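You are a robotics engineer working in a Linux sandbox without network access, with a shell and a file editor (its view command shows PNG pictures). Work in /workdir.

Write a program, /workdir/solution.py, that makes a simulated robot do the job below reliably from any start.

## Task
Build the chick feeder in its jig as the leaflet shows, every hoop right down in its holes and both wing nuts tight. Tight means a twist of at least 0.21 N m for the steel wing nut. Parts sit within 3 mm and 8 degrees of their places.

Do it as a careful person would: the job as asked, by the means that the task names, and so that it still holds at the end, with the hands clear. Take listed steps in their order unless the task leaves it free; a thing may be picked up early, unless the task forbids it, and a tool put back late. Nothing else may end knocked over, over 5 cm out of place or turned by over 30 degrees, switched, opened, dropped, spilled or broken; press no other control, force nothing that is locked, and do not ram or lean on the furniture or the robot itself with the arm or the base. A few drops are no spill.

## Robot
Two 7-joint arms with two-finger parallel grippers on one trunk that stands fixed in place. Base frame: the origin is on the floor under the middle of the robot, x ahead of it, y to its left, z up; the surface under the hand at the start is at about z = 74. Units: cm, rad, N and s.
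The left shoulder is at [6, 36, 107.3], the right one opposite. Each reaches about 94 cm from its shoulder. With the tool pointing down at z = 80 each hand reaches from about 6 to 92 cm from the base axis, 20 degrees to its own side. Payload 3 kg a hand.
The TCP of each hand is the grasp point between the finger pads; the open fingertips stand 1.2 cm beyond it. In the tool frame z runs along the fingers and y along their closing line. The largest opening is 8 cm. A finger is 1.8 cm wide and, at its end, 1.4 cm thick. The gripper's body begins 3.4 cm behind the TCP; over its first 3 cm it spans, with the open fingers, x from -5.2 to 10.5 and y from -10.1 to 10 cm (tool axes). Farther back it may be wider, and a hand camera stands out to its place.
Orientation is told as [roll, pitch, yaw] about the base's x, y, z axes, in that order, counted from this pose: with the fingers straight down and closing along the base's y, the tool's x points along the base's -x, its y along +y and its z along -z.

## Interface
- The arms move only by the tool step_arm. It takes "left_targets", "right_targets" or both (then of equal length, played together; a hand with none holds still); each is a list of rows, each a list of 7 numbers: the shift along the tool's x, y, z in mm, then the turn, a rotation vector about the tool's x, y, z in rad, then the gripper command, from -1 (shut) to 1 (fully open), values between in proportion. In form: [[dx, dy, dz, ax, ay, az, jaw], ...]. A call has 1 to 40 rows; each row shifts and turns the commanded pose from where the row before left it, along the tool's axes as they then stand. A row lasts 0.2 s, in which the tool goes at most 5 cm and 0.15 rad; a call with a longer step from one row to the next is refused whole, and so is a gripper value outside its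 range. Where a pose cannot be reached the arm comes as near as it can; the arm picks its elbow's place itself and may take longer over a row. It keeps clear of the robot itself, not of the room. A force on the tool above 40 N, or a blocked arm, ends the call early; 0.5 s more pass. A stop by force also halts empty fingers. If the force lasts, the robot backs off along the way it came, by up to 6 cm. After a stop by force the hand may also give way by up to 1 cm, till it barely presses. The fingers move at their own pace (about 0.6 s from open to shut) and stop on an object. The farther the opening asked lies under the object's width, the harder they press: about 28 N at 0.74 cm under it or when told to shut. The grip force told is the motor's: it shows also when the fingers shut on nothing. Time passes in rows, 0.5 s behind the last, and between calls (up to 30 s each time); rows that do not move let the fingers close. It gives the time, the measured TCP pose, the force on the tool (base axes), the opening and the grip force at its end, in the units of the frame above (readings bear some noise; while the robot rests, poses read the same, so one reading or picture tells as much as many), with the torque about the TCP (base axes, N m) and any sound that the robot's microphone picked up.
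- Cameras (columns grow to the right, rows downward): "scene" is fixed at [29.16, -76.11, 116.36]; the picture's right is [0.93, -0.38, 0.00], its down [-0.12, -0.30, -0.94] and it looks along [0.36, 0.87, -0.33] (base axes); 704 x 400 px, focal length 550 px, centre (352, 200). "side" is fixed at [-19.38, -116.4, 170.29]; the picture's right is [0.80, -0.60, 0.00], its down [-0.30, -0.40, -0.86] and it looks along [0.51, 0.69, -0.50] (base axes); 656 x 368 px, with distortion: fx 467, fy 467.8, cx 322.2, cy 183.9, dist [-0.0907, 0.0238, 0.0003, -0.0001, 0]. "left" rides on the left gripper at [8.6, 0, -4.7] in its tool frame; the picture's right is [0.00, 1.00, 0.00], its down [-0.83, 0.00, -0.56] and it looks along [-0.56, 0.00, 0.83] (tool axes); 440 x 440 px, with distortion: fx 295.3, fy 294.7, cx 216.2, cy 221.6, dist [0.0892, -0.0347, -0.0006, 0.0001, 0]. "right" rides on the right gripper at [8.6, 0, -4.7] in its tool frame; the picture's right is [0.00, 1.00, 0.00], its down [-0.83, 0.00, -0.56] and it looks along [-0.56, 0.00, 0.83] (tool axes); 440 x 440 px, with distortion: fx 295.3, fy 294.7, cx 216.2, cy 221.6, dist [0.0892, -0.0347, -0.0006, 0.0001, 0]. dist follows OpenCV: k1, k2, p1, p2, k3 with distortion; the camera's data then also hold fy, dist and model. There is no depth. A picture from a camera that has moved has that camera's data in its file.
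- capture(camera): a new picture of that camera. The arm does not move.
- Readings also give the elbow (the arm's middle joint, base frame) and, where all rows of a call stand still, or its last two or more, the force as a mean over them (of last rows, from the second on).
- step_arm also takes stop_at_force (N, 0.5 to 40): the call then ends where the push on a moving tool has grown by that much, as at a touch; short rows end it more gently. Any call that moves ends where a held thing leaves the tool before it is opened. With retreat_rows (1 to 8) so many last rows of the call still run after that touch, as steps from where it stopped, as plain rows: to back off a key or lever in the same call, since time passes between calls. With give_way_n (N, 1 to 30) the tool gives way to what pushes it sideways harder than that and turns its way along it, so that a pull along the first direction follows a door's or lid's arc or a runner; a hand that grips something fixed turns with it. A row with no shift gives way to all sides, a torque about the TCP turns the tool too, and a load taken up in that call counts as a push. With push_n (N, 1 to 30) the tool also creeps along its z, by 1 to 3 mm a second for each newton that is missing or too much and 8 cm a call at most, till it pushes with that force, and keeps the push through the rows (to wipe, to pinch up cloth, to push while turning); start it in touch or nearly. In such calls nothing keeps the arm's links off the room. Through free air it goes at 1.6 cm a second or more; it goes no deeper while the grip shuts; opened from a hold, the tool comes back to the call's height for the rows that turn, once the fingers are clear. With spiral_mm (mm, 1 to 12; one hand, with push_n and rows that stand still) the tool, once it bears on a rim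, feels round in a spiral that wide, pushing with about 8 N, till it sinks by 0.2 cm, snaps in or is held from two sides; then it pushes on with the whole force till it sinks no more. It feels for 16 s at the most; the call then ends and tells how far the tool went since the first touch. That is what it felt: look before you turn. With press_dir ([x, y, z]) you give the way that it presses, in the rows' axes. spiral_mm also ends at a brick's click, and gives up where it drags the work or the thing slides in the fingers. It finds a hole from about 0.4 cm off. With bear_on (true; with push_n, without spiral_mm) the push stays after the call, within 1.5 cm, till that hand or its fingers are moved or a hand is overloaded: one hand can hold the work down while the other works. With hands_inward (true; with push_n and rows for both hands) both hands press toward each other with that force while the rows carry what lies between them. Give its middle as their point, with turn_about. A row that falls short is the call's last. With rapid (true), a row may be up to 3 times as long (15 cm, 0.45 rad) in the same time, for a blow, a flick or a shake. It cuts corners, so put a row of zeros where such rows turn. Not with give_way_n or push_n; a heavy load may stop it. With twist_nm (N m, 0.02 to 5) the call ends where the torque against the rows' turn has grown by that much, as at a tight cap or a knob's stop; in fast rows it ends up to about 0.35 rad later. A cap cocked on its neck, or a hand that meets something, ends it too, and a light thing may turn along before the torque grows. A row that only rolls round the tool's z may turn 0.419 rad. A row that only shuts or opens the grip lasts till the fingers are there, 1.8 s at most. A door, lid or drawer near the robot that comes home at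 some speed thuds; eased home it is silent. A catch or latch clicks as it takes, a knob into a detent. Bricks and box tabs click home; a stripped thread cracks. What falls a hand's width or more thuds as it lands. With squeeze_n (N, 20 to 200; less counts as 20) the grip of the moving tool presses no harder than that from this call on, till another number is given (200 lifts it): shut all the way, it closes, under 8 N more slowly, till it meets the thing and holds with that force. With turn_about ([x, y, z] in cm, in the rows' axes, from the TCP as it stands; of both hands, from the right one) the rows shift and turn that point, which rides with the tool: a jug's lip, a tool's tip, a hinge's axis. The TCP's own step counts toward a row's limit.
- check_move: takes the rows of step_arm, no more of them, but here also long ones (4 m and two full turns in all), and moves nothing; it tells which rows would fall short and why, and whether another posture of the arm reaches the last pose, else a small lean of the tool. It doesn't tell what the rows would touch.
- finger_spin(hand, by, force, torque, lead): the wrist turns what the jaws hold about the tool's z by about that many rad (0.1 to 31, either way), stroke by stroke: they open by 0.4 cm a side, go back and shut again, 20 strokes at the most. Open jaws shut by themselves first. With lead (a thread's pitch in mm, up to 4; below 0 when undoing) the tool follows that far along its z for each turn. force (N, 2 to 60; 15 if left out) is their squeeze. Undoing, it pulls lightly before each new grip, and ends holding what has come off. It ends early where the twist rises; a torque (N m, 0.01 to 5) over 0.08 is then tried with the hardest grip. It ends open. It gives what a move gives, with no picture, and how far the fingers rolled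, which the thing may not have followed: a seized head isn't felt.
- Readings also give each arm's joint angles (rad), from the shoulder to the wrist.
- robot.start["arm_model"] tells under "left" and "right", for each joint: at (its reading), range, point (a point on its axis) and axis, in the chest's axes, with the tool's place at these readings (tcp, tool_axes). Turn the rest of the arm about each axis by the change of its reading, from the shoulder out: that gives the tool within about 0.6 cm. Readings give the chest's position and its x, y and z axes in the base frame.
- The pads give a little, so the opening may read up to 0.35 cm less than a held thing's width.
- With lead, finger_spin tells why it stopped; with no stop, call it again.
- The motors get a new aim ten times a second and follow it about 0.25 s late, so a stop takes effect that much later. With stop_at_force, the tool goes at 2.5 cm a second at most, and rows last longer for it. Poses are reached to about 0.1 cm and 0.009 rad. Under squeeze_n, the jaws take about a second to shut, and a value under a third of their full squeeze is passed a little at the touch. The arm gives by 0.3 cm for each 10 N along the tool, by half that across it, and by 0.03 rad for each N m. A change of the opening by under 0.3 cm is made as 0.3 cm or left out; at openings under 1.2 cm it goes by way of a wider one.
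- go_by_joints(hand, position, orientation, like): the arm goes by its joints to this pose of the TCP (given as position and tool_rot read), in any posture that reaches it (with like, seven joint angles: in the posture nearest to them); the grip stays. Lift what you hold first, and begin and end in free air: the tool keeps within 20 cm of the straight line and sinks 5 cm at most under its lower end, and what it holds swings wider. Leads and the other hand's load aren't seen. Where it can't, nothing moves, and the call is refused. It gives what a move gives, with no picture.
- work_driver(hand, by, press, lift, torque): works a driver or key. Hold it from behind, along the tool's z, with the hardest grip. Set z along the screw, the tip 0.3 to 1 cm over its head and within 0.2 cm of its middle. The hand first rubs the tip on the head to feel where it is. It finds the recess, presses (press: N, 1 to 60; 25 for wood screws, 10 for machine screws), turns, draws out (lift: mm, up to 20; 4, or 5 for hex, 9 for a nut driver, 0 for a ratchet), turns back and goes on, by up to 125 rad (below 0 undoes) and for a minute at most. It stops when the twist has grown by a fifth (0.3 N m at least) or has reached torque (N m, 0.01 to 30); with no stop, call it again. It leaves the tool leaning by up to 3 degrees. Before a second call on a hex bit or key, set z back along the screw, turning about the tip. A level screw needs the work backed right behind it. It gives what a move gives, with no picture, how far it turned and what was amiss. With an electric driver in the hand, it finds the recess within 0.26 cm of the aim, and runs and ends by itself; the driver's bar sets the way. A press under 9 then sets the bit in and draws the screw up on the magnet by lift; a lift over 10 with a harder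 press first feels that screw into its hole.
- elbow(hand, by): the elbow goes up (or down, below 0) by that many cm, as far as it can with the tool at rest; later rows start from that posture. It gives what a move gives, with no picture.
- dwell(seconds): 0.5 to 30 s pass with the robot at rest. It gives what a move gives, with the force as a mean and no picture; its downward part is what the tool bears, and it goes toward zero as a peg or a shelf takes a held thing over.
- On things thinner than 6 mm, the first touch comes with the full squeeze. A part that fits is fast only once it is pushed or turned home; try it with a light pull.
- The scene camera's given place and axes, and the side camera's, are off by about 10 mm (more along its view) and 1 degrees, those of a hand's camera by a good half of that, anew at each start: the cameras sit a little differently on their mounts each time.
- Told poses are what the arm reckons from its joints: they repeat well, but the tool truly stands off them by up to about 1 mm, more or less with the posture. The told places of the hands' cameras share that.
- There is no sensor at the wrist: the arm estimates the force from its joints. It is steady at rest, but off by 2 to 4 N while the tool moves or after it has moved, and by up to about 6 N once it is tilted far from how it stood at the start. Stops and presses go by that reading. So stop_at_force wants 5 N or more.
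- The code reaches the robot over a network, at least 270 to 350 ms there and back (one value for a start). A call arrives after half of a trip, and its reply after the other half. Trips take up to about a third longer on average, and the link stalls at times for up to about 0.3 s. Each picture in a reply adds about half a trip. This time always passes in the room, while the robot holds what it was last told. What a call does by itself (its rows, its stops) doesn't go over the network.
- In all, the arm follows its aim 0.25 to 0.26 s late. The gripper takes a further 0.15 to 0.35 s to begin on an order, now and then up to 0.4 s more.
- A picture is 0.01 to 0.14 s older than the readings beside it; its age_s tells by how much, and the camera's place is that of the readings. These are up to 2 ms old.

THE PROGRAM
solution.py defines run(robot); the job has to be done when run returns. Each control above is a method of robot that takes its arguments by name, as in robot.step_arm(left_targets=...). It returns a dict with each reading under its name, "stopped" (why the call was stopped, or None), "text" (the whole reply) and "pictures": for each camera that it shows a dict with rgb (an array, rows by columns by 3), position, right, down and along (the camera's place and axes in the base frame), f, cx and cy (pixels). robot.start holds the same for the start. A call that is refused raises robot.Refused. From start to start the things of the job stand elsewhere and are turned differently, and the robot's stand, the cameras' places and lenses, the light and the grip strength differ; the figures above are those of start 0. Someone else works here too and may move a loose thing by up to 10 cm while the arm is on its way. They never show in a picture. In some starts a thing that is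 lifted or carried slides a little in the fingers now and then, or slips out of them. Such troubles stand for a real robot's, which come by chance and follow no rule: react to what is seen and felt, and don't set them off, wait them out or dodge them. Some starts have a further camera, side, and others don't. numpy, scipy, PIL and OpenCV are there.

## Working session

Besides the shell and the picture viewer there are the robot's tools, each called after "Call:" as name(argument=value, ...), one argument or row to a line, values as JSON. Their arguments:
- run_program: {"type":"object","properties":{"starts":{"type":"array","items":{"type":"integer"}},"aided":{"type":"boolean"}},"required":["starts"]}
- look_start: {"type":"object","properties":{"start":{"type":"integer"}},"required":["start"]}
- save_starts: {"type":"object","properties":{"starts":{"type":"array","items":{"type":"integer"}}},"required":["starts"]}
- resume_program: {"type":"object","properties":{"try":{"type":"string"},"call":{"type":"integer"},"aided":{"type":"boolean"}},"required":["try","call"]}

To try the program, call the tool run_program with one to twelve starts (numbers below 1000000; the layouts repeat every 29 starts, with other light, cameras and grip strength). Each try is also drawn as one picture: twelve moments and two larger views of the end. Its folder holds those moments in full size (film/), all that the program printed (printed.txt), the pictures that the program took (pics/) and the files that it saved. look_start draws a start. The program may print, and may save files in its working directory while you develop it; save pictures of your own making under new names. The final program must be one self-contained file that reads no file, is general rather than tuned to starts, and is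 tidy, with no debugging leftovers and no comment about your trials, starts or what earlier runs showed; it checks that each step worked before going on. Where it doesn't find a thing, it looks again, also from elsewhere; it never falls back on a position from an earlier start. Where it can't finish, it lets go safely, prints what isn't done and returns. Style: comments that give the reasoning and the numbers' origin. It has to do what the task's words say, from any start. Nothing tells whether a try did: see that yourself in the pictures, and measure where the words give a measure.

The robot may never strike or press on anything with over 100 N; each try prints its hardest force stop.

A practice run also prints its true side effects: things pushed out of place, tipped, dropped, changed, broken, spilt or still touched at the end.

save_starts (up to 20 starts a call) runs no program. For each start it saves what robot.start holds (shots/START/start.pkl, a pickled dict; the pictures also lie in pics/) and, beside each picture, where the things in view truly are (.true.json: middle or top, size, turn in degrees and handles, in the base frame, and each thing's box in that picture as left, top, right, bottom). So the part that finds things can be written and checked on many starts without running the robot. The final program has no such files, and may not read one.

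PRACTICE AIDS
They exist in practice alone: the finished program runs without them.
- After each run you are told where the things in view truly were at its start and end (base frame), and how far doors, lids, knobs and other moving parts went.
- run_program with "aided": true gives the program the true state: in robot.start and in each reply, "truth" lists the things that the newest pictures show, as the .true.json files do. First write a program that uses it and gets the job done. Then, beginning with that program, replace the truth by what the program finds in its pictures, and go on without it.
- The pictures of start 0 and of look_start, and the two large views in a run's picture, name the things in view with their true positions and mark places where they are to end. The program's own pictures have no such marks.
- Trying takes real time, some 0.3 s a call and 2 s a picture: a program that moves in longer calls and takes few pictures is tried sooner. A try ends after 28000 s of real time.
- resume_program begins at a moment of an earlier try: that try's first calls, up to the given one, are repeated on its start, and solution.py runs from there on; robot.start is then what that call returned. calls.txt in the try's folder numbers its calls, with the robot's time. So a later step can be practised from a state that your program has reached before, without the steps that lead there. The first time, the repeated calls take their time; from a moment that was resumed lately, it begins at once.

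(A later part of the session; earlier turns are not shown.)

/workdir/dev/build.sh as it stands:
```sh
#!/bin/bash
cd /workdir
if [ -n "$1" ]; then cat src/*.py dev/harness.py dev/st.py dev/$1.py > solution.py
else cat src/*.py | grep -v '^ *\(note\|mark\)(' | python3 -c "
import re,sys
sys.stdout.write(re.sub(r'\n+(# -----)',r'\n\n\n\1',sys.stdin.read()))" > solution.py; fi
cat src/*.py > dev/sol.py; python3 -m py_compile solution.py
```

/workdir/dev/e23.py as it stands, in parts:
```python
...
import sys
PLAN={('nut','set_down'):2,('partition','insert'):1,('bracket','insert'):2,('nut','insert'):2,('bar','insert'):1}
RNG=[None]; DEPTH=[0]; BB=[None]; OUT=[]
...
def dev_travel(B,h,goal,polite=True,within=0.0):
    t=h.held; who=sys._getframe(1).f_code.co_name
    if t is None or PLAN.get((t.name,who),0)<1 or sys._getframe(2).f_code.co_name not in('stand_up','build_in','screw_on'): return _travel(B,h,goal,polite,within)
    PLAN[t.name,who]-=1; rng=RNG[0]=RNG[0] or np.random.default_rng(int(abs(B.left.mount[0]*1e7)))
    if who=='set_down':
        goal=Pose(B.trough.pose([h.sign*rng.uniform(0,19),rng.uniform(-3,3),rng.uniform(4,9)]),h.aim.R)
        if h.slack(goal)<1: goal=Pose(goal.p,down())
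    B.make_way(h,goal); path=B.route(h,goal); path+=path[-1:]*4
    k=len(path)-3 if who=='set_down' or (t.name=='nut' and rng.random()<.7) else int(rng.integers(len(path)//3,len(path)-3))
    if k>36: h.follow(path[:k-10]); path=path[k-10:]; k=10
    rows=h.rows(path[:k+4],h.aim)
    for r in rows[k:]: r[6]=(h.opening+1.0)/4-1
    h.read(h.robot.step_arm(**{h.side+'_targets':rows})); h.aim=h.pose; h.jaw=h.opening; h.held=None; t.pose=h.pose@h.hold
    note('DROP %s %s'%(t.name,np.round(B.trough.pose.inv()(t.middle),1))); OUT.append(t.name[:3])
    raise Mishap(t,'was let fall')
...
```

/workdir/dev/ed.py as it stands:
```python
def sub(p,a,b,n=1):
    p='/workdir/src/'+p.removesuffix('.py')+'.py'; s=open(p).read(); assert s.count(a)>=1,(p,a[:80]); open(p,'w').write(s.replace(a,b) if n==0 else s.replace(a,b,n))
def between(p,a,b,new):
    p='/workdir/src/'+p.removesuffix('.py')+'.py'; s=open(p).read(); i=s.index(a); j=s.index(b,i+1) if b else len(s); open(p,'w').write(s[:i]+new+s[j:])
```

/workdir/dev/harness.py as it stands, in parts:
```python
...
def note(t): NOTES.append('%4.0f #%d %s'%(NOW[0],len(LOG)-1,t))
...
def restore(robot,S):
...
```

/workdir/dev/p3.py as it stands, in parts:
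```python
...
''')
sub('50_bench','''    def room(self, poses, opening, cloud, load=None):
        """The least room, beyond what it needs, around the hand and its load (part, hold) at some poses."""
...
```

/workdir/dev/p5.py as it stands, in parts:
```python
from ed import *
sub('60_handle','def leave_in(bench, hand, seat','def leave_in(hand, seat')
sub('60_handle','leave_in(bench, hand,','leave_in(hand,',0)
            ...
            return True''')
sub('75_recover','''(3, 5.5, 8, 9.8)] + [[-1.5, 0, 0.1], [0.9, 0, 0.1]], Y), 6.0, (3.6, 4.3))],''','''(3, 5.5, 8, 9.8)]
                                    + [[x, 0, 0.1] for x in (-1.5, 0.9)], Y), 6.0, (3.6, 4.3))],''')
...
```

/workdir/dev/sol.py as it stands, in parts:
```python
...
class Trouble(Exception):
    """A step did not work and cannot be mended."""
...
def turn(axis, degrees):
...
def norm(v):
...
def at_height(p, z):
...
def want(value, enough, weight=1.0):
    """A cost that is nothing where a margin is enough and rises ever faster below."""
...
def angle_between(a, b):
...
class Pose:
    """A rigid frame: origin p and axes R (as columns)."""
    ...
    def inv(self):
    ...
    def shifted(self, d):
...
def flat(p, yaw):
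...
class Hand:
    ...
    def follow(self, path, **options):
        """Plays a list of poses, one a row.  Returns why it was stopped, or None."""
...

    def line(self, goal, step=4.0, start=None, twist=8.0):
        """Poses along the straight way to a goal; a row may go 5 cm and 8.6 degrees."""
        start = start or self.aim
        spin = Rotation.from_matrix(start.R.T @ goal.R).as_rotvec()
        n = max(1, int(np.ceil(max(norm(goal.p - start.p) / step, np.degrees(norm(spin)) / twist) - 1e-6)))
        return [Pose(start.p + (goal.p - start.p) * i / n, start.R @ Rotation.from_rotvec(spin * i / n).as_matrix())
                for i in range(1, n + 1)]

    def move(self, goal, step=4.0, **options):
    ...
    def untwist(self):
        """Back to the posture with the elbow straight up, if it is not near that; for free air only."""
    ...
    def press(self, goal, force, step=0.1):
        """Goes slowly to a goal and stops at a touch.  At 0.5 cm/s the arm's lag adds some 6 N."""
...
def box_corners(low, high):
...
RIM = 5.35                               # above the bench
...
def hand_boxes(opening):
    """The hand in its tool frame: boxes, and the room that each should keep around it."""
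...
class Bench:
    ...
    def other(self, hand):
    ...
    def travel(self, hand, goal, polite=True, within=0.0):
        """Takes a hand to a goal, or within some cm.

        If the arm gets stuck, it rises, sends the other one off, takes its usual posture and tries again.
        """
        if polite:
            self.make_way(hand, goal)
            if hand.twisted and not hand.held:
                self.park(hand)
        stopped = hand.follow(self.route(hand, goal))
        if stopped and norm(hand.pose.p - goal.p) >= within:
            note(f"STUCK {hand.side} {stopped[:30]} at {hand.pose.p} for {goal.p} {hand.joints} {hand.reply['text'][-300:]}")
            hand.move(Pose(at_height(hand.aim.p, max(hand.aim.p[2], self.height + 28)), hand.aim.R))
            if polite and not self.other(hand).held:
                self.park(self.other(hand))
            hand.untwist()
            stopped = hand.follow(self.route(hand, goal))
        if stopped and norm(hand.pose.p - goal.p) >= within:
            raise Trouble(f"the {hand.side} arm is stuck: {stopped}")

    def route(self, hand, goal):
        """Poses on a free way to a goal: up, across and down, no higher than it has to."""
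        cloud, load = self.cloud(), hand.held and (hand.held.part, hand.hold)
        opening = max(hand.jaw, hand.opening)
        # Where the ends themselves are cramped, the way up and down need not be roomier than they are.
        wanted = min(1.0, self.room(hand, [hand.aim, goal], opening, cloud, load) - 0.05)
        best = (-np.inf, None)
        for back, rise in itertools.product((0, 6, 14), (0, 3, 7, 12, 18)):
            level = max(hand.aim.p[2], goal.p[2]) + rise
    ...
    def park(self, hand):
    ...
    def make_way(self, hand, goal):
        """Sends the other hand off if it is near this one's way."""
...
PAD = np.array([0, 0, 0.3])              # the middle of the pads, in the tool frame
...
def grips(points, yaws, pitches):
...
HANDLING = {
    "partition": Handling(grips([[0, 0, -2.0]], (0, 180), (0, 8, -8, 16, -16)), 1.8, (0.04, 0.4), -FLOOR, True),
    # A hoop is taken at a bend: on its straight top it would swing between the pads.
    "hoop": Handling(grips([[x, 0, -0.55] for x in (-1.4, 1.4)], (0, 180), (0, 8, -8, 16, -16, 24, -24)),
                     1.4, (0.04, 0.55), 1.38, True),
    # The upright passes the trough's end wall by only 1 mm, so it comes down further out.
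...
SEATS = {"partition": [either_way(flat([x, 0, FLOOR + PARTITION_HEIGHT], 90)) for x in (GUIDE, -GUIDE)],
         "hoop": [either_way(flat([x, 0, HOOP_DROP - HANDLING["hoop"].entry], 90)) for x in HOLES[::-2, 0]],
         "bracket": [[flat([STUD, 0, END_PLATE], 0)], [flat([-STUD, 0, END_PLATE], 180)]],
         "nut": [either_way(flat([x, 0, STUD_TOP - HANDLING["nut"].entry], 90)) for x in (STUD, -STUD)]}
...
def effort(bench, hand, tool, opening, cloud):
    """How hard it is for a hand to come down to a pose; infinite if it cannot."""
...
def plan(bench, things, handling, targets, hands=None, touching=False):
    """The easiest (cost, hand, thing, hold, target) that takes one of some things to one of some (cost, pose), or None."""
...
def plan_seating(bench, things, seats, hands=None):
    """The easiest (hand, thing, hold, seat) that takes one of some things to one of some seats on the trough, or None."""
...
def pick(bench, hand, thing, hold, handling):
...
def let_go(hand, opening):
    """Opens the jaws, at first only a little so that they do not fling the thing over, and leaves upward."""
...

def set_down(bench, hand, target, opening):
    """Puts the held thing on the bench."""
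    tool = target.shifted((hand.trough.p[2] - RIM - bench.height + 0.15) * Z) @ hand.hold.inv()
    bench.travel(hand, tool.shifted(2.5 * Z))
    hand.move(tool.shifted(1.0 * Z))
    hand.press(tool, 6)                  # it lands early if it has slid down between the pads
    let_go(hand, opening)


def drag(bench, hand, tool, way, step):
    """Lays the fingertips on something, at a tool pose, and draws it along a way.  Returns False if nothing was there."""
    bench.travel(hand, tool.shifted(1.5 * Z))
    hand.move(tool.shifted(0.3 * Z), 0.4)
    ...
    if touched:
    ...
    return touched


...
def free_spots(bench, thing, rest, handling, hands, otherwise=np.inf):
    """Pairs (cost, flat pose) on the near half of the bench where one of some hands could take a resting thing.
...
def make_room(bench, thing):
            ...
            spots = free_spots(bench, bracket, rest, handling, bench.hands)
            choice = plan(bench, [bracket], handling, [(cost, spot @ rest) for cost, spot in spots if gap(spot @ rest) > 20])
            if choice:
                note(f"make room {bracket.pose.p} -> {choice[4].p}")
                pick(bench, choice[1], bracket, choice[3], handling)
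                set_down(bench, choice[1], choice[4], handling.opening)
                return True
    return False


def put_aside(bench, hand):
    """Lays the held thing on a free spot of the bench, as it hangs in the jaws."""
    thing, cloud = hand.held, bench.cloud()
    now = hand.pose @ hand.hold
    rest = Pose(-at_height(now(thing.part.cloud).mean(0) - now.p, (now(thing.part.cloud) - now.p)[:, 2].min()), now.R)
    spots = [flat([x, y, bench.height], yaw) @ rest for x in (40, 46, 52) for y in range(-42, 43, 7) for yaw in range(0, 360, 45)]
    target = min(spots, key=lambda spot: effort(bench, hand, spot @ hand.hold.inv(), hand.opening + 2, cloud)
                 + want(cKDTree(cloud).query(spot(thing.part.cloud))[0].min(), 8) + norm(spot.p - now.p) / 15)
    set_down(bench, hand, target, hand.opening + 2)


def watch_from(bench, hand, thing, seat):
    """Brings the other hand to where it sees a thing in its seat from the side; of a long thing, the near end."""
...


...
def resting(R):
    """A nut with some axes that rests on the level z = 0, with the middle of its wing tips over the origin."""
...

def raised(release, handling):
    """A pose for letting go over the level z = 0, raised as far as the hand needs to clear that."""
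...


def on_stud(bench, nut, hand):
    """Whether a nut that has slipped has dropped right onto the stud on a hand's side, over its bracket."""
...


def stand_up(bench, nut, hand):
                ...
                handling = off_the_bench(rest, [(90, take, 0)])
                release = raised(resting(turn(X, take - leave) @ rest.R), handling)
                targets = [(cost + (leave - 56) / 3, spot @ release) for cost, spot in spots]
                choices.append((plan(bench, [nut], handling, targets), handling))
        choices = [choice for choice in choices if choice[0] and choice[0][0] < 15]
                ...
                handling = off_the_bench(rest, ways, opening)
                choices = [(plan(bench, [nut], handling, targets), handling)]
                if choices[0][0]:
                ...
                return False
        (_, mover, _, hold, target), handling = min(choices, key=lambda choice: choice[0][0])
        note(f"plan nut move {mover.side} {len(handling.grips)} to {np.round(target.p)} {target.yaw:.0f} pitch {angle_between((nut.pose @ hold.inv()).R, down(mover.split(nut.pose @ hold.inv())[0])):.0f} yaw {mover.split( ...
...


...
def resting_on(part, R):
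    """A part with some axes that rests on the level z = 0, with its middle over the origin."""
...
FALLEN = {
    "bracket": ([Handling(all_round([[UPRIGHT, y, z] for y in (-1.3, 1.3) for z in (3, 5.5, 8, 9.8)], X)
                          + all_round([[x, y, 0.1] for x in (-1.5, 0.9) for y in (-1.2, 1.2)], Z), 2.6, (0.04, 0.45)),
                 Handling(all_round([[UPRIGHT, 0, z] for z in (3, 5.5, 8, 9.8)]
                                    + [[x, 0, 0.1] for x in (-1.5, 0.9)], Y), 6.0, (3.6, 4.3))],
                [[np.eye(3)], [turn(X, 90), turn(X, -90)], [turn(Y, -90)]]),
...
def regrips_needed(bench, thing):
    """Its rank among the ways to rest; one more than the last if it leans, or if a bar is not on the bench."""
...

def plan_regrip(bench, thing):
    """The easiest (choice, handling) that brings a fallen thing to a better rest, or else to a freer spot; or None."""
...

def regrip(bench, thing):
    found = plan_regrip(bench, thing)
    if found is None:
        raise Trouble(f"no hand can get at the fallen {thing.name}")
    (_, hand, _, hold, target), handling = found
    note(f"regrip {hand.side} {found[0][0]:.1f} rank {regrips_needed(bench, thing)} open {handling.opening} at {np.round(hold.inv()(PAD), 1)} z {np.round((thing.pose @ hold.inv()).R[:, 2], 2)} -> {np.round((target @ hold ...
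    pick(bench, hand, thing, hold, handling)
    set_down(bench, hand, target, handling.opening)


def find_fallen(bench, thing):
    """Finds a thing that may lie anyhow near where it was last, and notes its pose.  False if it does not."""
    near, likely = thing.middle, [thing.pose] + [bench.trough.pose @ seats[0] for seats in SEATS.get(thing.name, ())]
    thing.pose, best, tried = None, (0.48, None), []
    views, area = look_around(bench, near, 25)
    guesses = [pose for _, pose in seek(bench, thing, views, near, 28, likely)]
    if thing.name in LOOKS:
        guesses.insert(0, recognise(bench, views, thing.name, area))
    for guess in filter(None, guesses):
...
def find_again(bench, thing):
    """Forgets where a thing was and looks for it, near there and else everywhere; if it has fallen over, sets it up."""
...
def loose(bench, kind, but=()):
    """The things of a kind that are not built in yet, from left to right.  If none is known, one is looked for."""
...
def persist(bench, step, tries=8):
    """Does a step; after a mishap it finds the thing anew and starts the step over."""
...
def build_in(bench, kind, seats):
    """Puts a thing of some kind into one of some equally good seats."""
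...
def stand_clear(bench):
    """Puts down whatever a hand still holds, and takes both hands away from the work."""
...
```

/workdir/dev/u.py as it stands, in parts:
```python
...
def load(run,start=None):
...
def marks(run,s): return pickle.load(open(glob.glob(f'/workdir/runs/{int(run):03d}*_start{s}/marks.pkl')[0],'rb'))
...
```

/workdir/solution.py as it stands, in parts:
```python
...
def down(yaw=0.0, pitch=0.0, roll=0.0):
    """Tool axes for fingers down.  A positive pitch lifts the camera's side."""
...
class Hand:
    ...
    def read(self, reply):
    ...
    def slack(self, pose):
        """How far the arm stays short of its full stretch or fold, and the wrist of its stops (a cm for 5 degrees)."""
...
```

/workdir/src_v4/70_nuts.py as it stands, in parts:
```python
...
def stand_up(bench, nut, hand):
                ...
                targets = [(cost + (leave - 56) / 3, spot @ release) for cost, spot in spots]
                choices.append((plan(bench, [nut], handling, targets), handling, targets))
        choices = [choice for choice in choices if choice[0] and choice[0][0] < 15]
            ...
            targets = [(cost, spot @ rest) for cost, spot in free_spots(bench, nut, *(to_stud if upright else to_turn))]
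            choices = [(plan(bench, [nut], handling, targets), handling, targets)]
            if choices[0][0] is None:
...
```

```bash
cd /workdir/dev && cat > p1.py <<'EOF'
from ed import *
sub('30_hand','''    def line(self, goal, step=4.0''','''    def can_follow(self, path):
        """Whether the arm would keep to a path.  With the tool leaning far, that depends on the way it takes."""
        stride = len(path) // 40 + 1
        rows = self.rows(path[(len(path) - 1) % stride::stride], self.aim)
        return "fall short" not in self.robot.check_move(**{self.side + "_targets": rows})["text"]

    def retrace(self, path):
        """Back along a path on which the arm got stuck: with its wrist at the stops, that may be the only way left."""
        reached = np.argmin([norm(pose.p - self.pose.p) + angle_between(pose.R, self.pose.R) / 5 for pose in path])
        back = path[:reached][::-1]
        if back and np.abs(self.joints[4]) > 2.7:
            self.follow(self.line(back[0]) + back[1:])

    def line(self, goal, step=4.0''')
sub('50_bench','''        If the arm gets stuck, it rises, sends the other one off, takes its usual posture and tries again.
''','''        If the arm gets stuck, it backs out, rises, sends the other one off, takes its usual posture and tries again.
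''')
between('50_bench','''        stopped = hand.follow(self.route(hand, goal))
        if stopped and norm''','''    def route(''','''        for again in (False, True):
            if again:
                hand.move(Pose(at_height(hand.aim.p, max(hand.aim.p[2], self.height + 28)), hand.aim.R))
                if polite and not self.other(hand).held:
                    self.park(self.other(hand))
                hand.untwist()
            path = self.route(hand, goal)
            stopped = hand.follow(path)
            if not stopped or norm(hand.pose.p - goal.p) < within:
                return
            note(f"STUCK {hand.side} {stopped[:30]} at {hand.pose.p} for {goal.p} {hand.joints} {hand.reply['text'][-300:]}")
            hand.retrace(path)
        raise Trouble(f"the {hand.side} arm is stuck: {stopped}")

    def can_travel(self, hand, goal):
        self.make_way(hand, goal)
        try:
            return hand.can_follow(self.route(hand, goal))
        except Trouble:
            return False

''')
between('60_handle','def set_down(','def drag(','''def set_down(bench, hand, hold, targets, opening):
    """Puts the held thing on the bench, at the easiest of some (cost, pose) to which the arm finds a way."""
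    cloud, level = bench.cloud(), (hand.trough.p[2] - RIM - bench.height + 0.15) * Z
    costs = [cost + effort(bench, hand, target @ hold.inv(), opening, cloud) for cost, target in targets]
    tools = [targets[i][1].shifted(level) @ hand.hold.inv() for i in np.argsort(costs)[:40] if costs[i] < np.inf]
    tool = next((tool for tool in tools if bench.can_travel(hand, tool.shifted(2.5 * Z))), None)
    note(f"set down {tools.index(tool) if tool else None} of {len(tools)}")
    if tool is None:
        raise Trouble(f"the {hand.side} hand finds no place for the {hand.held.name}")
    bench.travel(hand, tool.shifted(2.5 * Z))
    hand.move(tool.shifted(1.0 * Z))
    hand.press(tool, 6)                  # it lands early if it has slid down between the pads
    let_go(hand, opening)


def relocate(bench, choice, handling, targets):
    """Takes a thing as plan() has chosen, to one of the targets that it had to choose from."""
    _, hand, thing, hold, _ = choice
    pick(bench, hand, thing, hold, handling)
    set_down(bench, hand, hold, targets, handling.opening)


''')
sub('60_handle','''            choice = plan(bench, [bracket], handling, [(cost, spot @ rest) for cost, spot in spots if gap(spot @ rest) > 20])
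''','''            targets = [(cost, spot @ rest) for cost, spot in spots if gap(spot @ rest) > 20]
            choice = plan(bench, [bracket], handling, targets)
''')
sub('60_handle','''                pick(bench, choice[1], bracket, choice[3], handling)
                set_down(bench, choice[1], choice[4], handling.opening)
''','''                relocate(bench, choice, handling, targets)
''')
between('60_handle','''    target = min(spots, key=lambda spot: effort''','''def watch_from''','''    tree = cKDTree(cloud)
    targets = [(want(tree.query(spot(thing.part.cloud))[0].min(), 8) + norm(spot.p - now.p) / 15, spot) for spot in spots]
    set_down(bench, hand, hand.hold, targets, hand.opening + 2)


''')
sub('70_nuts','''                choices.append((plan(bench, [nut], handling, targets), handling))''','''                choices.append((plan(bench, [nut], handling, targets), handling, targets))''')
sub('70_nuts','''                choices = [(plan(bench, [nut], handling, targets), handling)]''','''                choices = [(plan(bench, [nut], handling, targets), handling, targets)]''')
between('70_nuts','''        (_, mover, _, hold, target), handling = min(''','''    return False


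def stand_nuts_up''','''        best = min(choices, key=lambda choice: choice[0][0])
        note(f"plan nut move {best[0][1].side} {best[0][0]:.1f} {len(best[1].grips)} to {np.round(best[0][4].p)} {best[0][4].yaw:.0f}")
        relocate(bench, *best)
''')
between('75_recover','def plan_regrip','def find_fallen','''def regrip(bench, thing):
    """Brings a fallen thing to a better rest, or else to a freer spot."""
    handlings, ranks = FALLEN[thing.name]
    targets = []
    for rank, rests in enumerate(ranks[:regrips_needed(bench, thing) + 1]):
        for rest in (resting_on(thing.part, R) for R in rests):
            spots = free_spots(bench, thing, rest, HANDLING[thing.name], bench.hands, otherwise=4)
            targets += [(cost + 10 * rank, spot @ rest) for cost, spot in spots[:40]]
    targets.sort(key=lambda target: target[0])
    choices = [(plan(bench, [thing], handling, targets), handling) for handling in handlings]
    choice, handling = min(choices, key=lambda found: found[0][0] if found[0] else np.inf)
    if choice is None:
        raise Trouble(f"no hand can get at the fallen {thing.name}")
    note(f"regrip {choice[1].side} {choice[0]:.1f} rank {regrips_needed(bench, thing)} open {handling.opening} at {np.round(choice[3].inv()(PAD), 1)} z {np.round((thing.pose @ choice[3].inv()).R[:, 2], 2)} -> {np.round((choice[4] @ choice[3].inv()).R[:, 2], 2)} {np.round(choice[4].p)} {np.round(choice[4].R[2], 1)}")
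    relocate(bench, choice, handling, targets)


''')
EOF
python3 p1.py && cd .. && grep -n "plan_regrip\|set_down(" src/*.py dev/e2[03].py | cut -c1-150; python3 - <<'EOF'
import pickle
S=pickle.load(open('/workdir/shots/0/start.pkl','rb'))
for j in S['arm_model']['left']['joints'] if isinstance(S['arm_model']['left'],dict) and 'joints' in S['arm_model']['left'] else [S['arm_model']['left']]: print(str(j)[:900])
EOF
grep -h "regrip" runs/03*/notes.txt runs/04*/notes.txt | cut -c1-200 | head -40
```

```text
src/60_handle.py:246:def set_down(bench, hand, hold, targets, opening):
src/60_handle.py:265:    set_down(bench, hand, hold, targets, handling.opening)
src/60_handle.py:351:    set_down(bench, hand, hand.hold, targets, hand.opening + 2)
{'at': [-0.04171, -0.12776, 0.01588, 2.39459, 0.00262, 0.87458, -0.02723], 'range': [[-2.86234, 2.86234], [-1.72788, 1.72788], [-2.86234, 2.86234], [0.10472, 3.03687], [-2.86234, 2.86234], [-0.57596, 3.12414], [-3.64774, 2.07694]], 'point': [[6.0, 36.0, 0.0], [6.0, 36.0, 0.0], [1.98, 35.83, 31.34], [10.16, 36.04, 32.39], [44.9, 36.98, 14.1], [44.9, 36.98, 14.1], [53.7, 37.22, 3.4]], 'axis': [[0.0, 0.0, -1.0], [-0.0416, 0.9991, 0.0], [0.1273, 0.0053, -0.9918], [-0.0259, 0.9997, 0.002], [-0.7671, -0.0212, 0.6412], [-0.0276, 0.9996, 0.0], [-0.0001, 0.0, 1.0]], 'slides': [False, False, False, False, False, False, False], 'tcp': [53.7, 37.22, -6.6], 'tool_axes': [[-1.0, -0.0004, -0.0001], [-0.0004, 1.0, 0.0], [0.0001, 0.0, -1.0]]}
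1532 #290 regrip left 16.9 rank 2 open 2.6 at [ 0.9 -1.2  0.1] z [-0.06 -0.64 -0.77] -> [-0.77  0.   -0.64] [61. 31. 76.] [ 0. -1.  0.]
1626 #300 regrip left 2.4 rank 1 open 2.6 at [-4.2 -1.3  5.5] z [-0.   -0.5  -0.87] -> [-0.87  0.   -0.5 ] [58. 38. 74.] [0. 0. 1.]
1287 #213 regrip left 3.7 rank 3 open 6.0 at [-4.2  0.   9.8] z [ 0.04 -0.09 -0.99] -> [-0.   -0.64 -0.77] [45. 31. 74.] [0. 0. 1.]
2574 #469 regrip right 3.7 rank 1 open 3.4 at [ 6.  -0.   0.3] z [-0.08  0.01 -1.  ] -> [-0.17  0.   -0.98] [ 45. -42.  75.] [0. 0. 1.]
1377 #239 regrip left 17.1 rank 2 open 2.6 at [ 0.9 -1.2  0.1] z [-0.38 -0.52 -0.76] -> [-0.77  0.   -0.64] [61. 31. 76.] [ 0. -1.  0.]
1478 #249 regrip left 2.5 rank 1 open 2.6 at [-4.2 -1.3  5.5] z [-0.01 -0.51 -0.86] -> [-0.87  0.   -0.5 ] [58. 38. 74.] [0. 0. 1.]
1618 #269 regrip left 16.9 rank 2 open 2.6 at [0.9 1.2 0.1] z [ 0.17 -0.62 -0.77] -> [-0.77 -0.   -0.64] [61. 39. 76.] [0. 1. 0.]
1709 #279 regrip left 1.6 rank 1 open 2.6 at [-4.2  1.3  5.5] z [-0.    0.5  -0.87] -> [-0.87  0.   -0.5 ] [58. 32. 74.] [0. 0. 1.]
1766 #288 regrip left 1.4 rank 1 open 2.6 at [-4.2  1.3  8. ] z [ 0.04  0.5  -0.87] -> [-0.87  0.   -0.5 ] [50. 39. 74.] [0. 0. 1.]
 845 #157 regrip right 3.0 rank 3 open 6.0 at [-4.2  0.   8. ] z [ 0.09  0.19 -0.98] -> [-0.   -0.87 -0.5 ] [ 58. -39.  74.] [0. 0. 1.]
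2203 #274 regrip right 5.5 rank 1 open 3.4 at [2.  0.  0.3] z [ 0.02  0.18 -0.98] -> [ 0.  0. -1.] [ 40. -42.  75.] [0. 0. 1.]
1950 #224 regrip right 4.4 rank 1 open 3.4 at [-6.   0.   0.3] z [ 0.04  0.09 -0.99] -> [ 0.  0. -1.] [ 58. -42.  75.] [0. 0. 1.]
1999 #249 regrip right 4.7 rank 1 open 3.4 at [-2.   0.   0.3] z [ 0.02  0.   -1.  ] -> [ 0.  0. -1.] [ 45. -42.  75.] [0. 0. 1.]
```

```bash
cd /workdir/dev && cat > p2.py <<'EOF'
from ed import *
sub('30_hand','''        """Back along a path on which the arm got stuck: with its wrist at the stops, that may be the only way left."""
        reached = np.argmin([norm(pose.p - self.pose.p) + angle_between(pose.R, self.pose.R) / 5 for pose in path])
        back = path[:reached][::-1]
        if back and np.abs(self.joints[4]) > 2.7:
            self.follow(self.line(back[0]) + back[1:])
''','''        """Back along a path that has run the wrist into its stops (2.86 and -0.58 rad): that may be the only way left."""
        reached = np.argmin([norm(pose.p - self.pose.p) + angle_between(pose.R, self.pose.R) / 5 for pose in path])
        back = path[:reached][::-1]
        if back and (abs(self.joints[4]) > 2.7 or self.joints[5] < -0.5):
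            self.follow(self.line(back[0]) + back[1:])
''')
between('70_nuts','def raised(','def on_stud','')
sub('70_nuts','''                release = raised(resting(turn(X, take - leave) @ rest.R), handling)''','''                release = raised(resting(turn(X, take - leave) @ rest.R), handling.grips[0][1], handling.opening)''')
sub('60_handle','''def set_down(''','''def raised(release, hold, opening):
    """A pose for letting go over the level z = 0, raised as far as the hand needs to clear that."""
    low, high, needed = hand_boxes(opening)
    corners = (release @ hold.inv())(box_corners(low, high))
    return release.shifted(max((needed - corners[..., 2].min(1)).max(), 0) * Z)


def set_down(''')
between('60_handle','def put_aside','def watch_from','''def put_aside(bench, hand):
    """Lays the held thing on a free spot of the bench, as it hangs in the jaws."""
    now, opening, others = hand.pose @ hand.hold, hand.opening + 2, cKDTree(bench.cloud())
    points = now(hand.held.part.cloud) - now.p
    rest = raised(Pose(-at_height(points.mean(0), points[:, 2].min()), now.R), hand.hold, opening)
    spots = [flat([x, y, bench.height], yaw) @ rest for x in (40, 46, 52) for y in range(-42, 43, 7) for yaw in range(0, 360, 45)]
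    targets = [(want(others.query(spot(hand.held.part.cloud))[0].min(), 8) + norm(spot.p - now.p) / 15, spot) for spot in spots]
    set_down(bench, hand, hand.hold, targets, opening)


''')
EOF
python3 p2.py && sed -i "s/sys._getframe(2).f_code.co_name not in('stand_up','build_in','screw_on')/sys._getframe(2+(who=='set_down')).f_code.co_name not in('stand_up','build_in','screw_on')/" e23.py && cd .. && grep -h STUCK runs/0[34]*/notes.txt | cut -c1-220 | head -20; echo "STATES=[]" > dev/st.py; dev/build.sh e20 && sed -n 465,482p runs/043_start191/calls.txt | tr '\n' ';'; python3 dev/state.py 44 191
```

```text
  55 #14 STUCK left out of reach at [ 63.57 -10.03  94.98] for [ 40.     42.    103.983] [ 0.649  1.407  1.136  0.108 -1.223  1.936 -0.375] .0
 760 #141 STUCK right out of reach at [41.36 28.4  82.33] for [40.614 29.28  82.347] [ 0.817  0.951  0.335  1.292 -0.241  0.995  1.114] t hand out of reach, approached as far as the arm can: row 1 (row 1: the arm would m
 281 #56 STUCK left out of reach at [ 45.3   12.34 103.61] for [ 46.119   8.    103.557] [-0.183 -0.072  0.654  2.189  0.195  1.312  0.384] _grasp_force: 0.0
1238 #194 STUCK left out of reach at [40.24 18.08 87.39] for [40.689 13.957 99.68 ] [ 0.305  0.309  0.29   2.238  2.841 -0.574 -1.84 ] orce: 0.0
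1515 #239 STUCK left out of reach at [ 42.89 -34.38  97.53] for [ 39.941 -41.804  77.877] [ 0.464  0.867  0.789  1.442 -0.438  0.635 -0.358] : 0.2
1523 #239 STUCK left out of reach at [ 42.35 -36.3   93.63] for [ 39.952 -41.765  77.908] [ 0.4    1.101  0.988  1.344 -0.798  0.688 -0.201] s: [-0.342, -0.62, 0.138, 2.737, 0.122, 1.016, -0.291]
 254 #41 STUCK left stopped in row 1 (right hand): at [39.74 -0.18 82.8 ] for [ 40.     42.    103.947] [ 0.798  0.316  0.028  2.365 -0.136  0.529 -0.595] , 115.99]
 243 #43 STUCK right out of reach at [ 46.66 -19.72  86.79] for [ 40.    -20.46   79.662] [-0.213  0.644  0.883  2.061 -0.866  1.677 -0.133] ch, approached as far as the arm can: row 18 (row 18: the arm would meet the ot
 535 #79 STUCK right out of reach at [ 51.04 -20.53 111.03] for [ 51.344 -19.909  92.366] [-0.246 -0.504  0.543  2.538  0.562  0.679 -0.588]  reach, approached as far as the arm can: row 10 (row 10: the arm would meet th
 369 #55 STUCK right out of reach at [ 48.69  -1.24 110.31] for [46.404  1.386 92.292] [ 0.976 -0.211 -0.291  2.372 -0.042  0.522 -0.058] ight hand out of reach, approached as far as the arm can: row 8 (row 8: the arm wo
 265 #47 STUCK right out of reach at [ 46.46  -8.53 112.67] for [46.471 -8.576 92.46 ] [-0.089 -0.529  0.66   2.492  0.478  0.67  -0.267] right hand out of reach, approached as far as the arm can: row 15 (row 15: the arm
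 236 #41 STUCK right out of reach at [ 46.26 -13.72 110.41] for [ 46.379 -13.73   92.46 ] [-0.236 -0.644  0.721  2.594  0.703  0.693 -0.518] ht hand out of reach, approached as far as the arm can: row 19 (row 19: the arm
 369 #59 STUCK right out of reach at [ 46.49 -19.98 108.25] for [ 46.482 -19.942  92.242] [ 0.248 -0.552  0.131  2.731  0.264  0.522 -0.347] ight hand out of reach, approached as far as the arm can: row 11 (row 11: the a
 320 #50 STUCK right out of reach at [ 52.48  -4.94 110.36] for [51.419 -3.677 92.358] [-1.649  0.281  2.253  2.334 -0.372  0.555  0.215] right hand out of reach, approached as far as the arm can: row 9 (row 9: the arm w
 393 #61 STUCK right out of reach at [ 46.36  -8.65 110.28] for [46.363 -8.653 92.358] [ 0.11  -0.449  0.492  2.552  0.326  0.553 -0.155] t hand out of reach, approached as far as the arm can: row 11 (row 11: the arm wou
 206 #40 STUCK left out of reach at [ 19.54 -21.59  82.6 ] for [ 16.668 -23.657  85.136] [ 0.609  0.663  0.757  2.065 -1.054  0.698 -1.428] orce: 0.1
 224 #41 STUCK right out of reach at [ 46.44  -8.59 112.99] for [46.407 -8.666 92.464] [-0.197 -0.581  0.75   2.48   0.583  0.714 -0.342] ght hand out of reach, approached as far as the arm can: row 19 (row 19: the arm w
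 382 #58 STUCK right out of reach at [ 46.94  -4.8  110.47] for [46.388 -3.709 92.412] [ 0.41  -0.316  0.25   2.459 -0.03   0.567  0.241] nd out of reach, approached as far as the arm can: row 28 (row 28: the arm would m
 314 #48 STUCK right out of reach at [ 50.95 -10.32  95.3 ] for [51.456  1.375 92.33 ] [ 0.372  0.028  0.169  2.419 -0.358  0.559  1.117] ach, approached as far as the arm can: row 17 (row 17: the arm would meet the othe
465 867.4 s capture;466 869.2 s step_arm;467 869.6 s capture;468 871.6 s step_arm;469 872.0 s capture;470 884.5 s step_arm;471 884.9 s capture;472 888.5 s step_arm;473 888.9 s capture;474 894.3 s step_arm;475 894.6 s capture;476 907.0 s step_arm;477 907.5 s capture;478 911.2 s step_arm;479 911.6 s capture;480 917.1 s step_arm;481 917.5 s capture;482 929.9 s step_arm;0:step@None | 1:step@54 | 2:step@54 | 3:step@81 | 4:mishap:17@133 | 5:step@146 | 6:mishap:18@164 | 7:step@175 | 8:step@224 | 9:step@250 | 10:step@277 | 11:step@307 | 12:step@336 | 13:step@365 | 14:step@393 | 15:step@422 | 16:step@450 | 17:step@478 | 18:step@507 | 19:step@550 | 20:step@571 | 21:screw@631 | 22:tighten@765 | 23:step@863 | 24:screw@890 | 25:tighten@1024 | 26:step@1137 | 27:step@1199
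```

```bash
cd /workdir && sed -n 425,466p runs/043_start191/calls.txt | tr '\n' ';'; grep -n "bracket" runs/044*_start191/notes.txt | cut -c1-160 | head; grep -c STUCK runs/04[124]*/notes.txt | grep -v ":0"
```

```text
425 791.5 s step_arm;426 793.8 s step_arm;427 795.5 s step_arm;428 797.0 s step_arm;429 798.5 s step_arm;430 800.4 s step_arm;431 804.0 s step_arm;432 807.5 s step_arm;433 807.9 s capture;434 808.5 s capture;435 811.2 s step_arm;436 811.6 s capture;437 812.2 s capture;438 814.7 s step_arm;439 816.1 s step_arm;440 818.8 s step_arm;441 821.5 s step_arm;442 822.8 s step_arm;443 824.3 s step_arm;444 826.3 s step_arm;445 827.8 s step_arm;446 830.0 s step_arm;447 830.4 s capture;448 831.0 s capture;449 835.0 s step_arm;450 838.9 s step_arm;451 839.3 s capture;452 840.8 s step_arm;453 841.1 s capture;454 842.6 s step_arm;455 845.7 s step_arm;456 847.2 s step_arm;457 847.6 s capture;458 849.3 s step_arm;459 851.2 s step_arm;460 857.7 s step_arm;461 861.5 s step_arm;462 864.8 s step_arm;463 865.2 s capture;464 867.0 s step_arm;465 867.4 s capture;466 869.2 s step_arm;223: 976 #164 plan bracket ('right', np.float64(2.9), array([ 62.8, -45.3,  74.1]))
224: 987 #166 refit bracket 0.96 230 moved [ 0.01 -0.07 -0.04] 0.6
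225: 994 #167 refit bracket 0.96 206 moved [ 0.    0.01 -0.01] 0.0
228:1005 #168 hold bracket 0.89 [-0.03 -0.09 -0.05] [-0.1  0.2 -0.1]
230:1008 #169 hold bracket 0.90 [0.03 0.13 0.12] [ 0.4 -0.2 -0. ]
234:1023 #170 inspect bracket 0.78 [-0.04  0.01  0.01] [0.4 0.5 2.9] [([59.1, 8.4, 81.7], 90.0, 0)]
235:1023 #170 straighten bracket
236:1023 #170 plan bracket ('left', np.float64(2.1), array([59. ,  9.6, 75.6]))
237:1035 #172 refit bracket 0.83 265 moved [ 0.05 -0.07 -0.03] 2.6
238:1042 #173 refit bracket 0.82 294 moved [ 0.02  0.03 -0.06] 0.0
```

```bash
cd /workdir && python3 - <<'EOF'
import pickle,glob
M=pickle.load(open(glob.glob('runs/044*_start191')[0]+'/marks.pkl','rb'))
print([(i,sum(t[4] is not None for t in m['things'])) for i,m in enumerate(M)][15:22])
EOF
cat > dev/e25.py <<'EOF'
def main(robot):
    B=restore(robot,STATES[0])
    for h in B.hands: h.aim=h.pose; h.jaw=h.opening
    h,t,hold,seat=plan_seating(B,loose(B,'bracket'),SEATS['bracket'][0])
    print(h.side,h.opening,h.pose.p,B.other(h).opening)
    t.pose=h.pose@hold
    try:
        find_again(B,t)
        persist(B,lambda:build_in(B,'bracket',SEATS['bracket'][0]))
    except Trouble as e: print(e)
    stand_clear(B)
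EOF
```

```text
[(15, 8), (16, 9), (17, 10), (18, 11), (19, 12), (20, 13), (21, 14)]
```

```bash
cd /workdir && python3 dev/state.py 44:191:18 && dev/build.sh e25
```

```text
044_start191 step call 507 976.3
```

Call:
resume_program(
  try="043_start191",
  call=460,
  aided=true,
)

```text
start 191: the program crashed; ended at 959 s after 33 calls; force stops 0; side effects: none; picture: runs/047_start191/film.png
truly, at the start (base frame, cm): trough partition middle [55.4, 24.5, 77.2], turned -88.0 degrees; trough partition middle [55.6, 20.5, 77.2], turned -88.0 degrees; wire hoop middle [74.5, 20.1, 77.5], turned -97.0 degrees; wire hoop middle [74.1, 16.8, 77.5], turned -97.0 degrees; wire hoop middle [73.7, 13.6, 77.5], turned -97.0 degrees; wire hoop middle [73.3, 10.4, 77.5], turned -97.0 degrees; wire hoop middle [72.9, 7.3, 77.5], turned -97.0 degrees; wire hoop middle [72.5, 4.2, 77.5], turned -97.0 degrees; wire hoop middle [72.1, 0.9, 77.5], turned -97.0 degrees; wire hoop middle [71.7, -2.2, 77.5], turned -97.0 degrees; fork bracket middle [57.2, -35.2, 80.2], turned -85.0 degrees; fork bracket middle [63.8, -44.9, 80.2], turned -156.0 degrees; red spinner bar middle [42.4, -21.1, 74.8], turned 71.0 degrees; steel wing nut middle [75.3, -14.9, 74.7], turned -77.0 degrees; steel wing nut middle [69.7, -32.5, 74.7], turned 132.0 degrees; feeder trough middle [59.0, -7.0, 77.3], turned -90.0 degrees
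truly, at the end (base frame, cm): trough partition middle [59.1, -1.4, 78.1], turned -90.0 degrees; trough partition middle [59.0, -12.6, 78.1], turned -90.0 degrees; wire hoop middle [59.0, 2.5, 80.9], turned -90.0 degrees; wire hoop middle [59.0, 0.2, 80.9], turned -90.0 degrees; wire hoop middle [58.9, -2.6, 80.9], turned -90.0 degrees; wire hoop middle [59.0, -5.4, 80.9], turned -90.0 degrees; wire hoop middle [59.0, -8.2, 80.9], turned -90.0 degrees; wire hoop middle [58.9, -11.0, 80.9], turned -90.0 degrees; wire hoop middle [59.0, -13.8, 80.9], turned -90.0 degrees; wire hoop middle [58.9, -16.5, 80.9], turned -90.0 degrees; fork bracket middle [57.2, -35.2, 80.2], turned -85.0 degrees; fork bracket middle [58.6, 6.6, 82.8], turned 90.0 degrees; red spinner bar middle [42.4, -21.1, 74.8], turned 71.0 degrees; steel wing nut middle [40.0, -6.2, 75.0], turned -1.0 degrees; steel wing nut middle [40.0, 7.1, 75.0], turned -89.0 degrees; feeder trough middle [59.0, -7.0, 77.3], turned -90.0 degrees
right 0.0 [58.87  6.04 90.59] 7.97
Traceback (most recent call last):
  File "solution.py", line 2522, in run
    try: main(robot)
         ~~~~^^^^^^^
  File "solution.py", line 2570, in main
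    find_again(B,t)
    ~~~~~~~~~~^^^^^
  File "solution.py", line 2336, in find_again
    found = find_fallen(bench, thing)
  File "solution.py", line 2316, in find_fallen
    note(f"fallen {thing.name} {best[0]:.2f} {thing.pose and (np.round(thing.middle, 1), np.round(thing.pose.R[2], 2))} {[(t['centre'], t['yaw'], t['tilt']) for h in bench.hands for t in truths(h, thing.name) if thing.pose and norm(t['centre'] - thing.middle) < 4][:1]}")
                                                                                                                                                                                           ~~~~~~^^^^^^^^^^^^^^^
  File "solution.py", line 2561, in truths
    def truths(h,name): return [t for t in (h.truth or []) if name in t['name']]
                                            ^^^^^^^
AttributeError: 'Hand' object has no attribute 'truth'. Did you mean: 'trough'?
```

```bash
cd /workdir && sed -i "s/for t in (h.truth or \[\])/for t in (getattr(h,'truth',None) or [])/" dev/harness.py && dev/build.sh e25 && grep -c "getattr(h,'truth'" solution.py
```

```text
1
```

Call:
resume_program(
  try="043_start191",
  call=460,
  aided=true,
)

```text
start 191: the program ran to its end; ended at 1045 s after 74 calls; force stops 0; side effects: none; picture: runs/048_start191/film.png
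truly, at the start (base frame, cm): trough partition middle [55.4, 24.5, 77.2], turned -88.0 degrees; trough partition middle [55.6, 20.5, 77.2], turned -88.0 degrees; wire hoop middle [74.5, 20.1, 77.5], turned -97.0 degrees; wire hoop middle [74.1, 16.8, 77.5], turned -97.0 degrees; wire hoop middle [73.7, 13.6, 77.5], turned -97.0 degrees; wire hoop middle [73.3, 10.4, 77.5], turned -97.0 degrees; wire hoop middle [72.9, 7.3, 77.5], turned -97.0 degrees; wire hoop middle [72.5, 4.2, 77.5], turned -97.0 degrees; wire hoop middle [72.1, 0.9, 77.5], turned -97.0 degrees; wire hoop middle [71.7, -2.2, 77.5], turned -97.0 degrees; fork bracket middle [57.2, -35.2, 80.2], turned -85.0 degrees; fork bracket middle [63.8, -44.9, 80.2], turned -156.0 degrees; red spinner bar middle [42.4, -21.1, 74.8], turned 71.0 degrees; steel wing nut middle [75.3, -14.9, 74.7], turned -77.0 degrees; steel wing nut middle [69.7, -32.5, 74.7], turned 132.0 degrees; feeder trough middle [59.0, -7.0, 77.3], turned -90.0 degrees
truly, at the end (base frame, cm): trough partition middle [59.0, -1.5, 78.1], turned -90.0 degrees; trough partition middle [58.9, -12.7, 78.1], turned -90.0 degrees; wire hoop middle [58.9, 2.5, 80.9], turned -90.0 degrees; wire hoop middle [59.0, 0.1, 80.9], turned -90.0 degrees; wire hoop middle [58.9, -2.6, 80.9], turned -90.0 degrees; wire hoop middle [59.0, -5.5, 80.9], turned -90.0 degrees; wire hoop middle [59.0, -8.2, 80.9], turned -90.0 degrees; wire hoop middle [58.9, -11.1, 80.9], turned -90.0 degrees; wire hoop middle [59.0, -13.8, 80.9], turned -90.0 degrees; wire hoop middle [58.9, -16.6, 80.9], turned -90.0 degrees; fork bracket middle [57.2, -35.2, 80.2], turned -85.0 degrees; fork bracket middle [59.0, 8.3, 81.7], turned 89.0 degrees; red spinner bar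 middle [42.4, -21.1, 74.8], turned 71.0 degrees; steel wing nut middle [40.0, -6.2, 75.0], turned -1.0 degrees; steel wing nut middle [40.0, 7.1, 75.0], turned -89.0 degrees; partition block middle [55.5, 22.4, 75.0], turned -87.0 degrees
right 0.16 [58.86  6.02 90.67] 7.97
```

```bash
cd /workdir && cut -c1-230 runs/048_start191/notes.txt
```

```text
 858 #-1 plan bracket ('right', np.float64(2.9), array([ 62.8, -45.3,  74.1]))
 873 #3 seek [(0.84, 49, 6, 77), (0.84, 49, 6, 77), (0.83, 49, 5, 77), (0.83, 49, 5, 77)]
 898 #6 seek [(0.83, 49, 6, 77), (0.83, 49, 6, 77), (0.83, 49, 6, 77), (0.83, 49, 6, 77)]
 898 #6 fallen bracket 0.83 (array([49.3,  5.5, 76.8]), array([-0.34, -0.92, -0.19])) [([46.9, 4.9, 75.7], 150.0, 101)]
 898 #6 regrip left 4.4 rank 3 open 2.6 at [-4.2 -1.3  8. ] z [ 0.55  0.44 -0.71] -> [-0.87  0.   -0.5 ] [40. 38. 74.] [0. 0. 1.]
 923 #8 refit bracket 0.95 266 moved [ 0.02 -0.   -0.04] 0.2
 931 #9 refit bracket 0.95 244 moved [ 0.05 -0.   -0.05] 0.1
 933 #9 grip 0.16
 935 #9 set down 0 of 40
 945 #9 STOP stopped in row 4 (left hand): the force on the tool changed by as much as was asked; the commanded pose now li [41.71 33.98 83.43] F[-2.1  0.2  3.6]
 971 #13 seek [(0.92, 41, 35, 78), (0.92, 41, 35, 78), (0.92, 41, 35, 78), (0.92, 41, 35, 78)]
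 992 #16 seek [(0.92, 41, 35, 78), (0.92, 41, 35, 78), (0.92, 41, 35, 78), (0.92, 41, 35, 78)]
 992 #16 fallen bracket 0.92 (array([40.6, 34.9, 78.4]), array([-0.01, -0.  ,  1.  ])) [([40.6, 36.9, 80.2], 90.0, 0)]
 992 #16 plan bracket ('left', np.float64(1.9), array([40.6, 38.1, 74. ]))
1007 #18 refit bracket 0.92 329 moved [-0.02  0.02 -0.02] 0.7
1015 #19 refit bracket 0.89 293 moved [ 0.01  0.01 -0.01] 0.0
1017 #19 grip 0.19
1023 #20 trough left [-0.1  -0.04 -0.01] -0.05
1023 #20 hold bracket 0.92 [ 0.03 -0.09 -0.16] [-0.4 -0.2  0.2]
1026 #21 trough left [-0.   -0.01 -0.  ] -0.02
1026 #21 hold bracket 0.93 [-0.03  0.02  0.02] [-0.5  0.1  0.2]
1032 #21 probe [0. 0. 0.] False 0.46 F [-1.4  0.1  0. ]
1035 #21 home False -0.22 F [-1.7  0.5  1.9]
1040 #22 trough left [ 0.01 -0.    0.01] 0.04
1040 #22 inspect bracket 0.84 [-0.12  0.03  0.1 ] [ 0.2  0.8 -0.8] [([59.0, 8.3, 81.7], 89.0, 0)]
```

```bash
cd /workdir && sed -i "s/    t.pose=h.pose@hold/    t.pose=flat([58.8,6,82],90)/" dev/e25.py && dev/build.sh e25
```

```text
(no output)
```

Call:
resume_program(
  try="043_start191",
  call=483,
  aided=true,
)

```text
start 191: the program ran to its end; ended at 1038 s after 29 calls; force stops 0; side effects: feeder post1 is still touched; picture: runs/049_start191/film.png
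truly, at the start (base frame, cm): trough partition middle [55.4, 24.5, 77.2], turned -88.0 degrees; trough partition middle [55.6, 20.5, 77.2], turned -88.0 degrees; wire hoop middle [74.5, 20.1, 77.5], turned -97.0 degrees; wire hoop middle [74.1, 16.8, 77.5], turned -97.0 degrees; wire hoop middle [73.7, 13.6, 77.5], turned -97.0 degrees; wire hoop middle [73.3, 10.4, 77.5], turned -97.0 degrees; wire hoop middle [72.9, 7.3, 77.5], turned -97.0 degrees; wire hoop middle [72.5, 4.2, 77.5], turned -97.0 degrees; wire hoop middle [72.1, 0.9, 77.5], turned -97.0 degrees; wire hoop middle [71.7, -2.2, 77.5], turned -97.0 degrees; fork bracket middle [57.2, -35.2, 80.2], turned -85.0 degrees; fork bracket middle [63.8, -44.9, 80.2], turned -156.0 degrees; red spinner bar middle [42.4, -21.1, 74.8], turned 71.0 degrees; steel wing nut middle [75.3, -14.9, 74.7], turned -77.0 degrees; steel wing nut middle [69.7, -32.5, 74.7], turned 132.0 degrees; feeder trough middle [59.0, -7.0, 77.3], turned -90.0 degrees
truly, at the end (base frame, cm): trough partition middle [59.0, -1.4, 78.1], turned -90.0 degrees; trough partition middle [59.0, -12.7, 78.1], turned -90.0 degrees; wire hoop middle [59.1, 3.0, 80.9], turned -90.0 degrees; wire hoop middle [59.1, 0.2, 80.9], turned -90.0 degrees; wire hoop middle [59.0, -2.5, 80.9], turned -90.0 degrees; wire hoop middle [59.0, -5.3, 80.9], turned -90.0 degrees; wire hoop middle [58.9, -8.1, 80.9], turned -90.0 degrees; wire hoop middle [59.0, -10.9, 80.9], turned -90.0 degrees; wire hoop middle [59.0, -13.7, 80.9], turned -90.0 degrees; wire hoop middle [59.1, -16.6, 80.9], turned -90.0 degrees; fork bracket middle [57.2, -35.2, 80.2], turned -85.0 degrees; fork bracket middle [39.8, -39.1, 100.0], turned 90.0 degrees; red spinner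 bar middle [42.4, -21.1, 74.8], turned 71.0 degrees; steel wing nut middle [40.0, -6.2, 75.0], turned -1.0 degrees; steel wing nut middle [40.0, 7.1, 75.0], turned -89.0 degrees; partition block middle [55.5, 22.4, 75.0], turned -87.0 degrees
right 0.16 [ 39.87 -42.05 103.98] 7.97
no hand can get at the fallen bracket
```

```bash
cd /workdir && python3 - <<'EOF'
s=open('dev/e23.py').read()
s=s.replace("PLAN={('nut','set_down'):2,('partition','insert'):1,('bracket','insert'):2,('nut','insert'):2,('bar','insert'):1}","PLAN={('bracket','insert'):4}")
s=s.replace("    B.make_way(h,goal); path=B.route(h,goal)","    else: goal=Pose(B.trough.pose([np.sign(B.trough.pose.inv()(goal.p)[0])*rng.uniform(2,16),rng.uniform(-4,4),rng.uniform(14,17)]),goal.R)\n    if h.slack(goal)<1: goal=Pose(goal.p,down())\n    B.make_way(h,goal); path=B.route(h,goal)")
s=s.replace("k=len(path)-3 if who=='set_down' or (t.name=='nut' and rng.random()<.7) else","k=len(path)-3-int(rng.integers(0,4)) if True else")
s=s.replace("def main(robot):\n    global persist,find_again,print","def enough(*a): raise RuntimeError('enough')\ndef main(robot):\n    global persist,find_again,print,screw_on\n    screw_on=enough")
open('dev/e26.py','w').write(s)
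EOF
echo "STATES=[]" > dev/st.py; dev/build.sh e26; tail -42 solution.py | cut -c1-200
```

```text
import sys
PLAN={('bracket','insert'):4}
RNG=[None]; DEPTH=[0]; BB=[None]; OUT=[]
_travel=Bench.travel
def dev_travel(B,h,goal,polite=True,within=0.0):
    t=h.held; who=sys._getframe(1).f_code.co_name
    if t is None or PLAN.get((t.name,who),0)<1 or sys._getframe(2+(who=='set_down')).f_code.co_name not in('stand_up','build_in','screw_on'): return _travel(B,h,goal,polite,within)
    PLAN[t.name,who]-=1; rng=RNG[0]=RNG[0] or np.random.default_rng(int(abs(B.left.mount[0]*1e7)))
    if who=='set_down':
        goal=Pose(B.trough.pose([h.sign*rng.uniform(0,19),rng.uniform(-3,3),rng.uniform(4,9)]),h.aim.R)
        if h.slack(goal)<1: goal=Pose(goal.p,down())
    else: goal=Pose(B.trough.pose([np.sign(B.trough.pose.inv()(goal.p)[0])*rng.uniform(2,16),rng.uniform(-4,4),rng.uniform(14,17)]),goal.R)
    if h.slack(goal)<1: goal=Pose(goal.p,down())
    B.make_way(h,goal); path=B.route(h,goal); path+=path[-1:]*4
    k=len(path)-3-int(rng.integers(0,4)) if True else int(rng.integers(len(path)//3,len(path)-3))
    if k>36: h.follow(path[:k-10]); path=path[k-10:]; k=10
    rows=h.rows(path[:k+4],h.aim)
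    for r in rows[k:]: r[6]=(h.opening+1.0)/4-1
    h.read(h.robot.step_arm(**{h.side+'_targets':rows})); h.aim=h.pose; h.jaw=h.opening; h.held=None; t.pose=h.pose@h.hold
    note('DROP %s %s'%(t.name,np.round(B.trough.pose.inv()(t.middle),1))); OUT.append(t.name[:3])
    raise Mishap(t,'was let fall')
Bench.travel=dev_travel
_persist=persist
def dev_persist(B,step):
    BB[0]=B; DEPTH[0]+=1
    try: return _persist(B,step)
    except Trouble as e:
        note('FAILED %s'%e); OUT.append('FAILED(%s @%d)'%(e,NOW[0]))
        for h in B.hands:
            if h.held: put_aside(B,h)
        if sum('FAILED' in o for o in OUT)>3: raise
    finally: DEPTH[0]-=1
_find_again=find_again
def dev_find_again(B,t):
    mark(B,'mishap:%d'%(B.things.index(t) if t in B.things else -1)); return _find_again(B,t)
def enough(*a): raise RuntimeError('enough')
def main(robot):
    global persist,find_again,print,screw_on
    screw_on=enough
    persist=dev_persist; find_again=dev_find_again; p=print; print=lambda *a:note('P '+' '.join(map(str,a)))
    try: job(robot)
    finally: p(' '.join(OUT))
```

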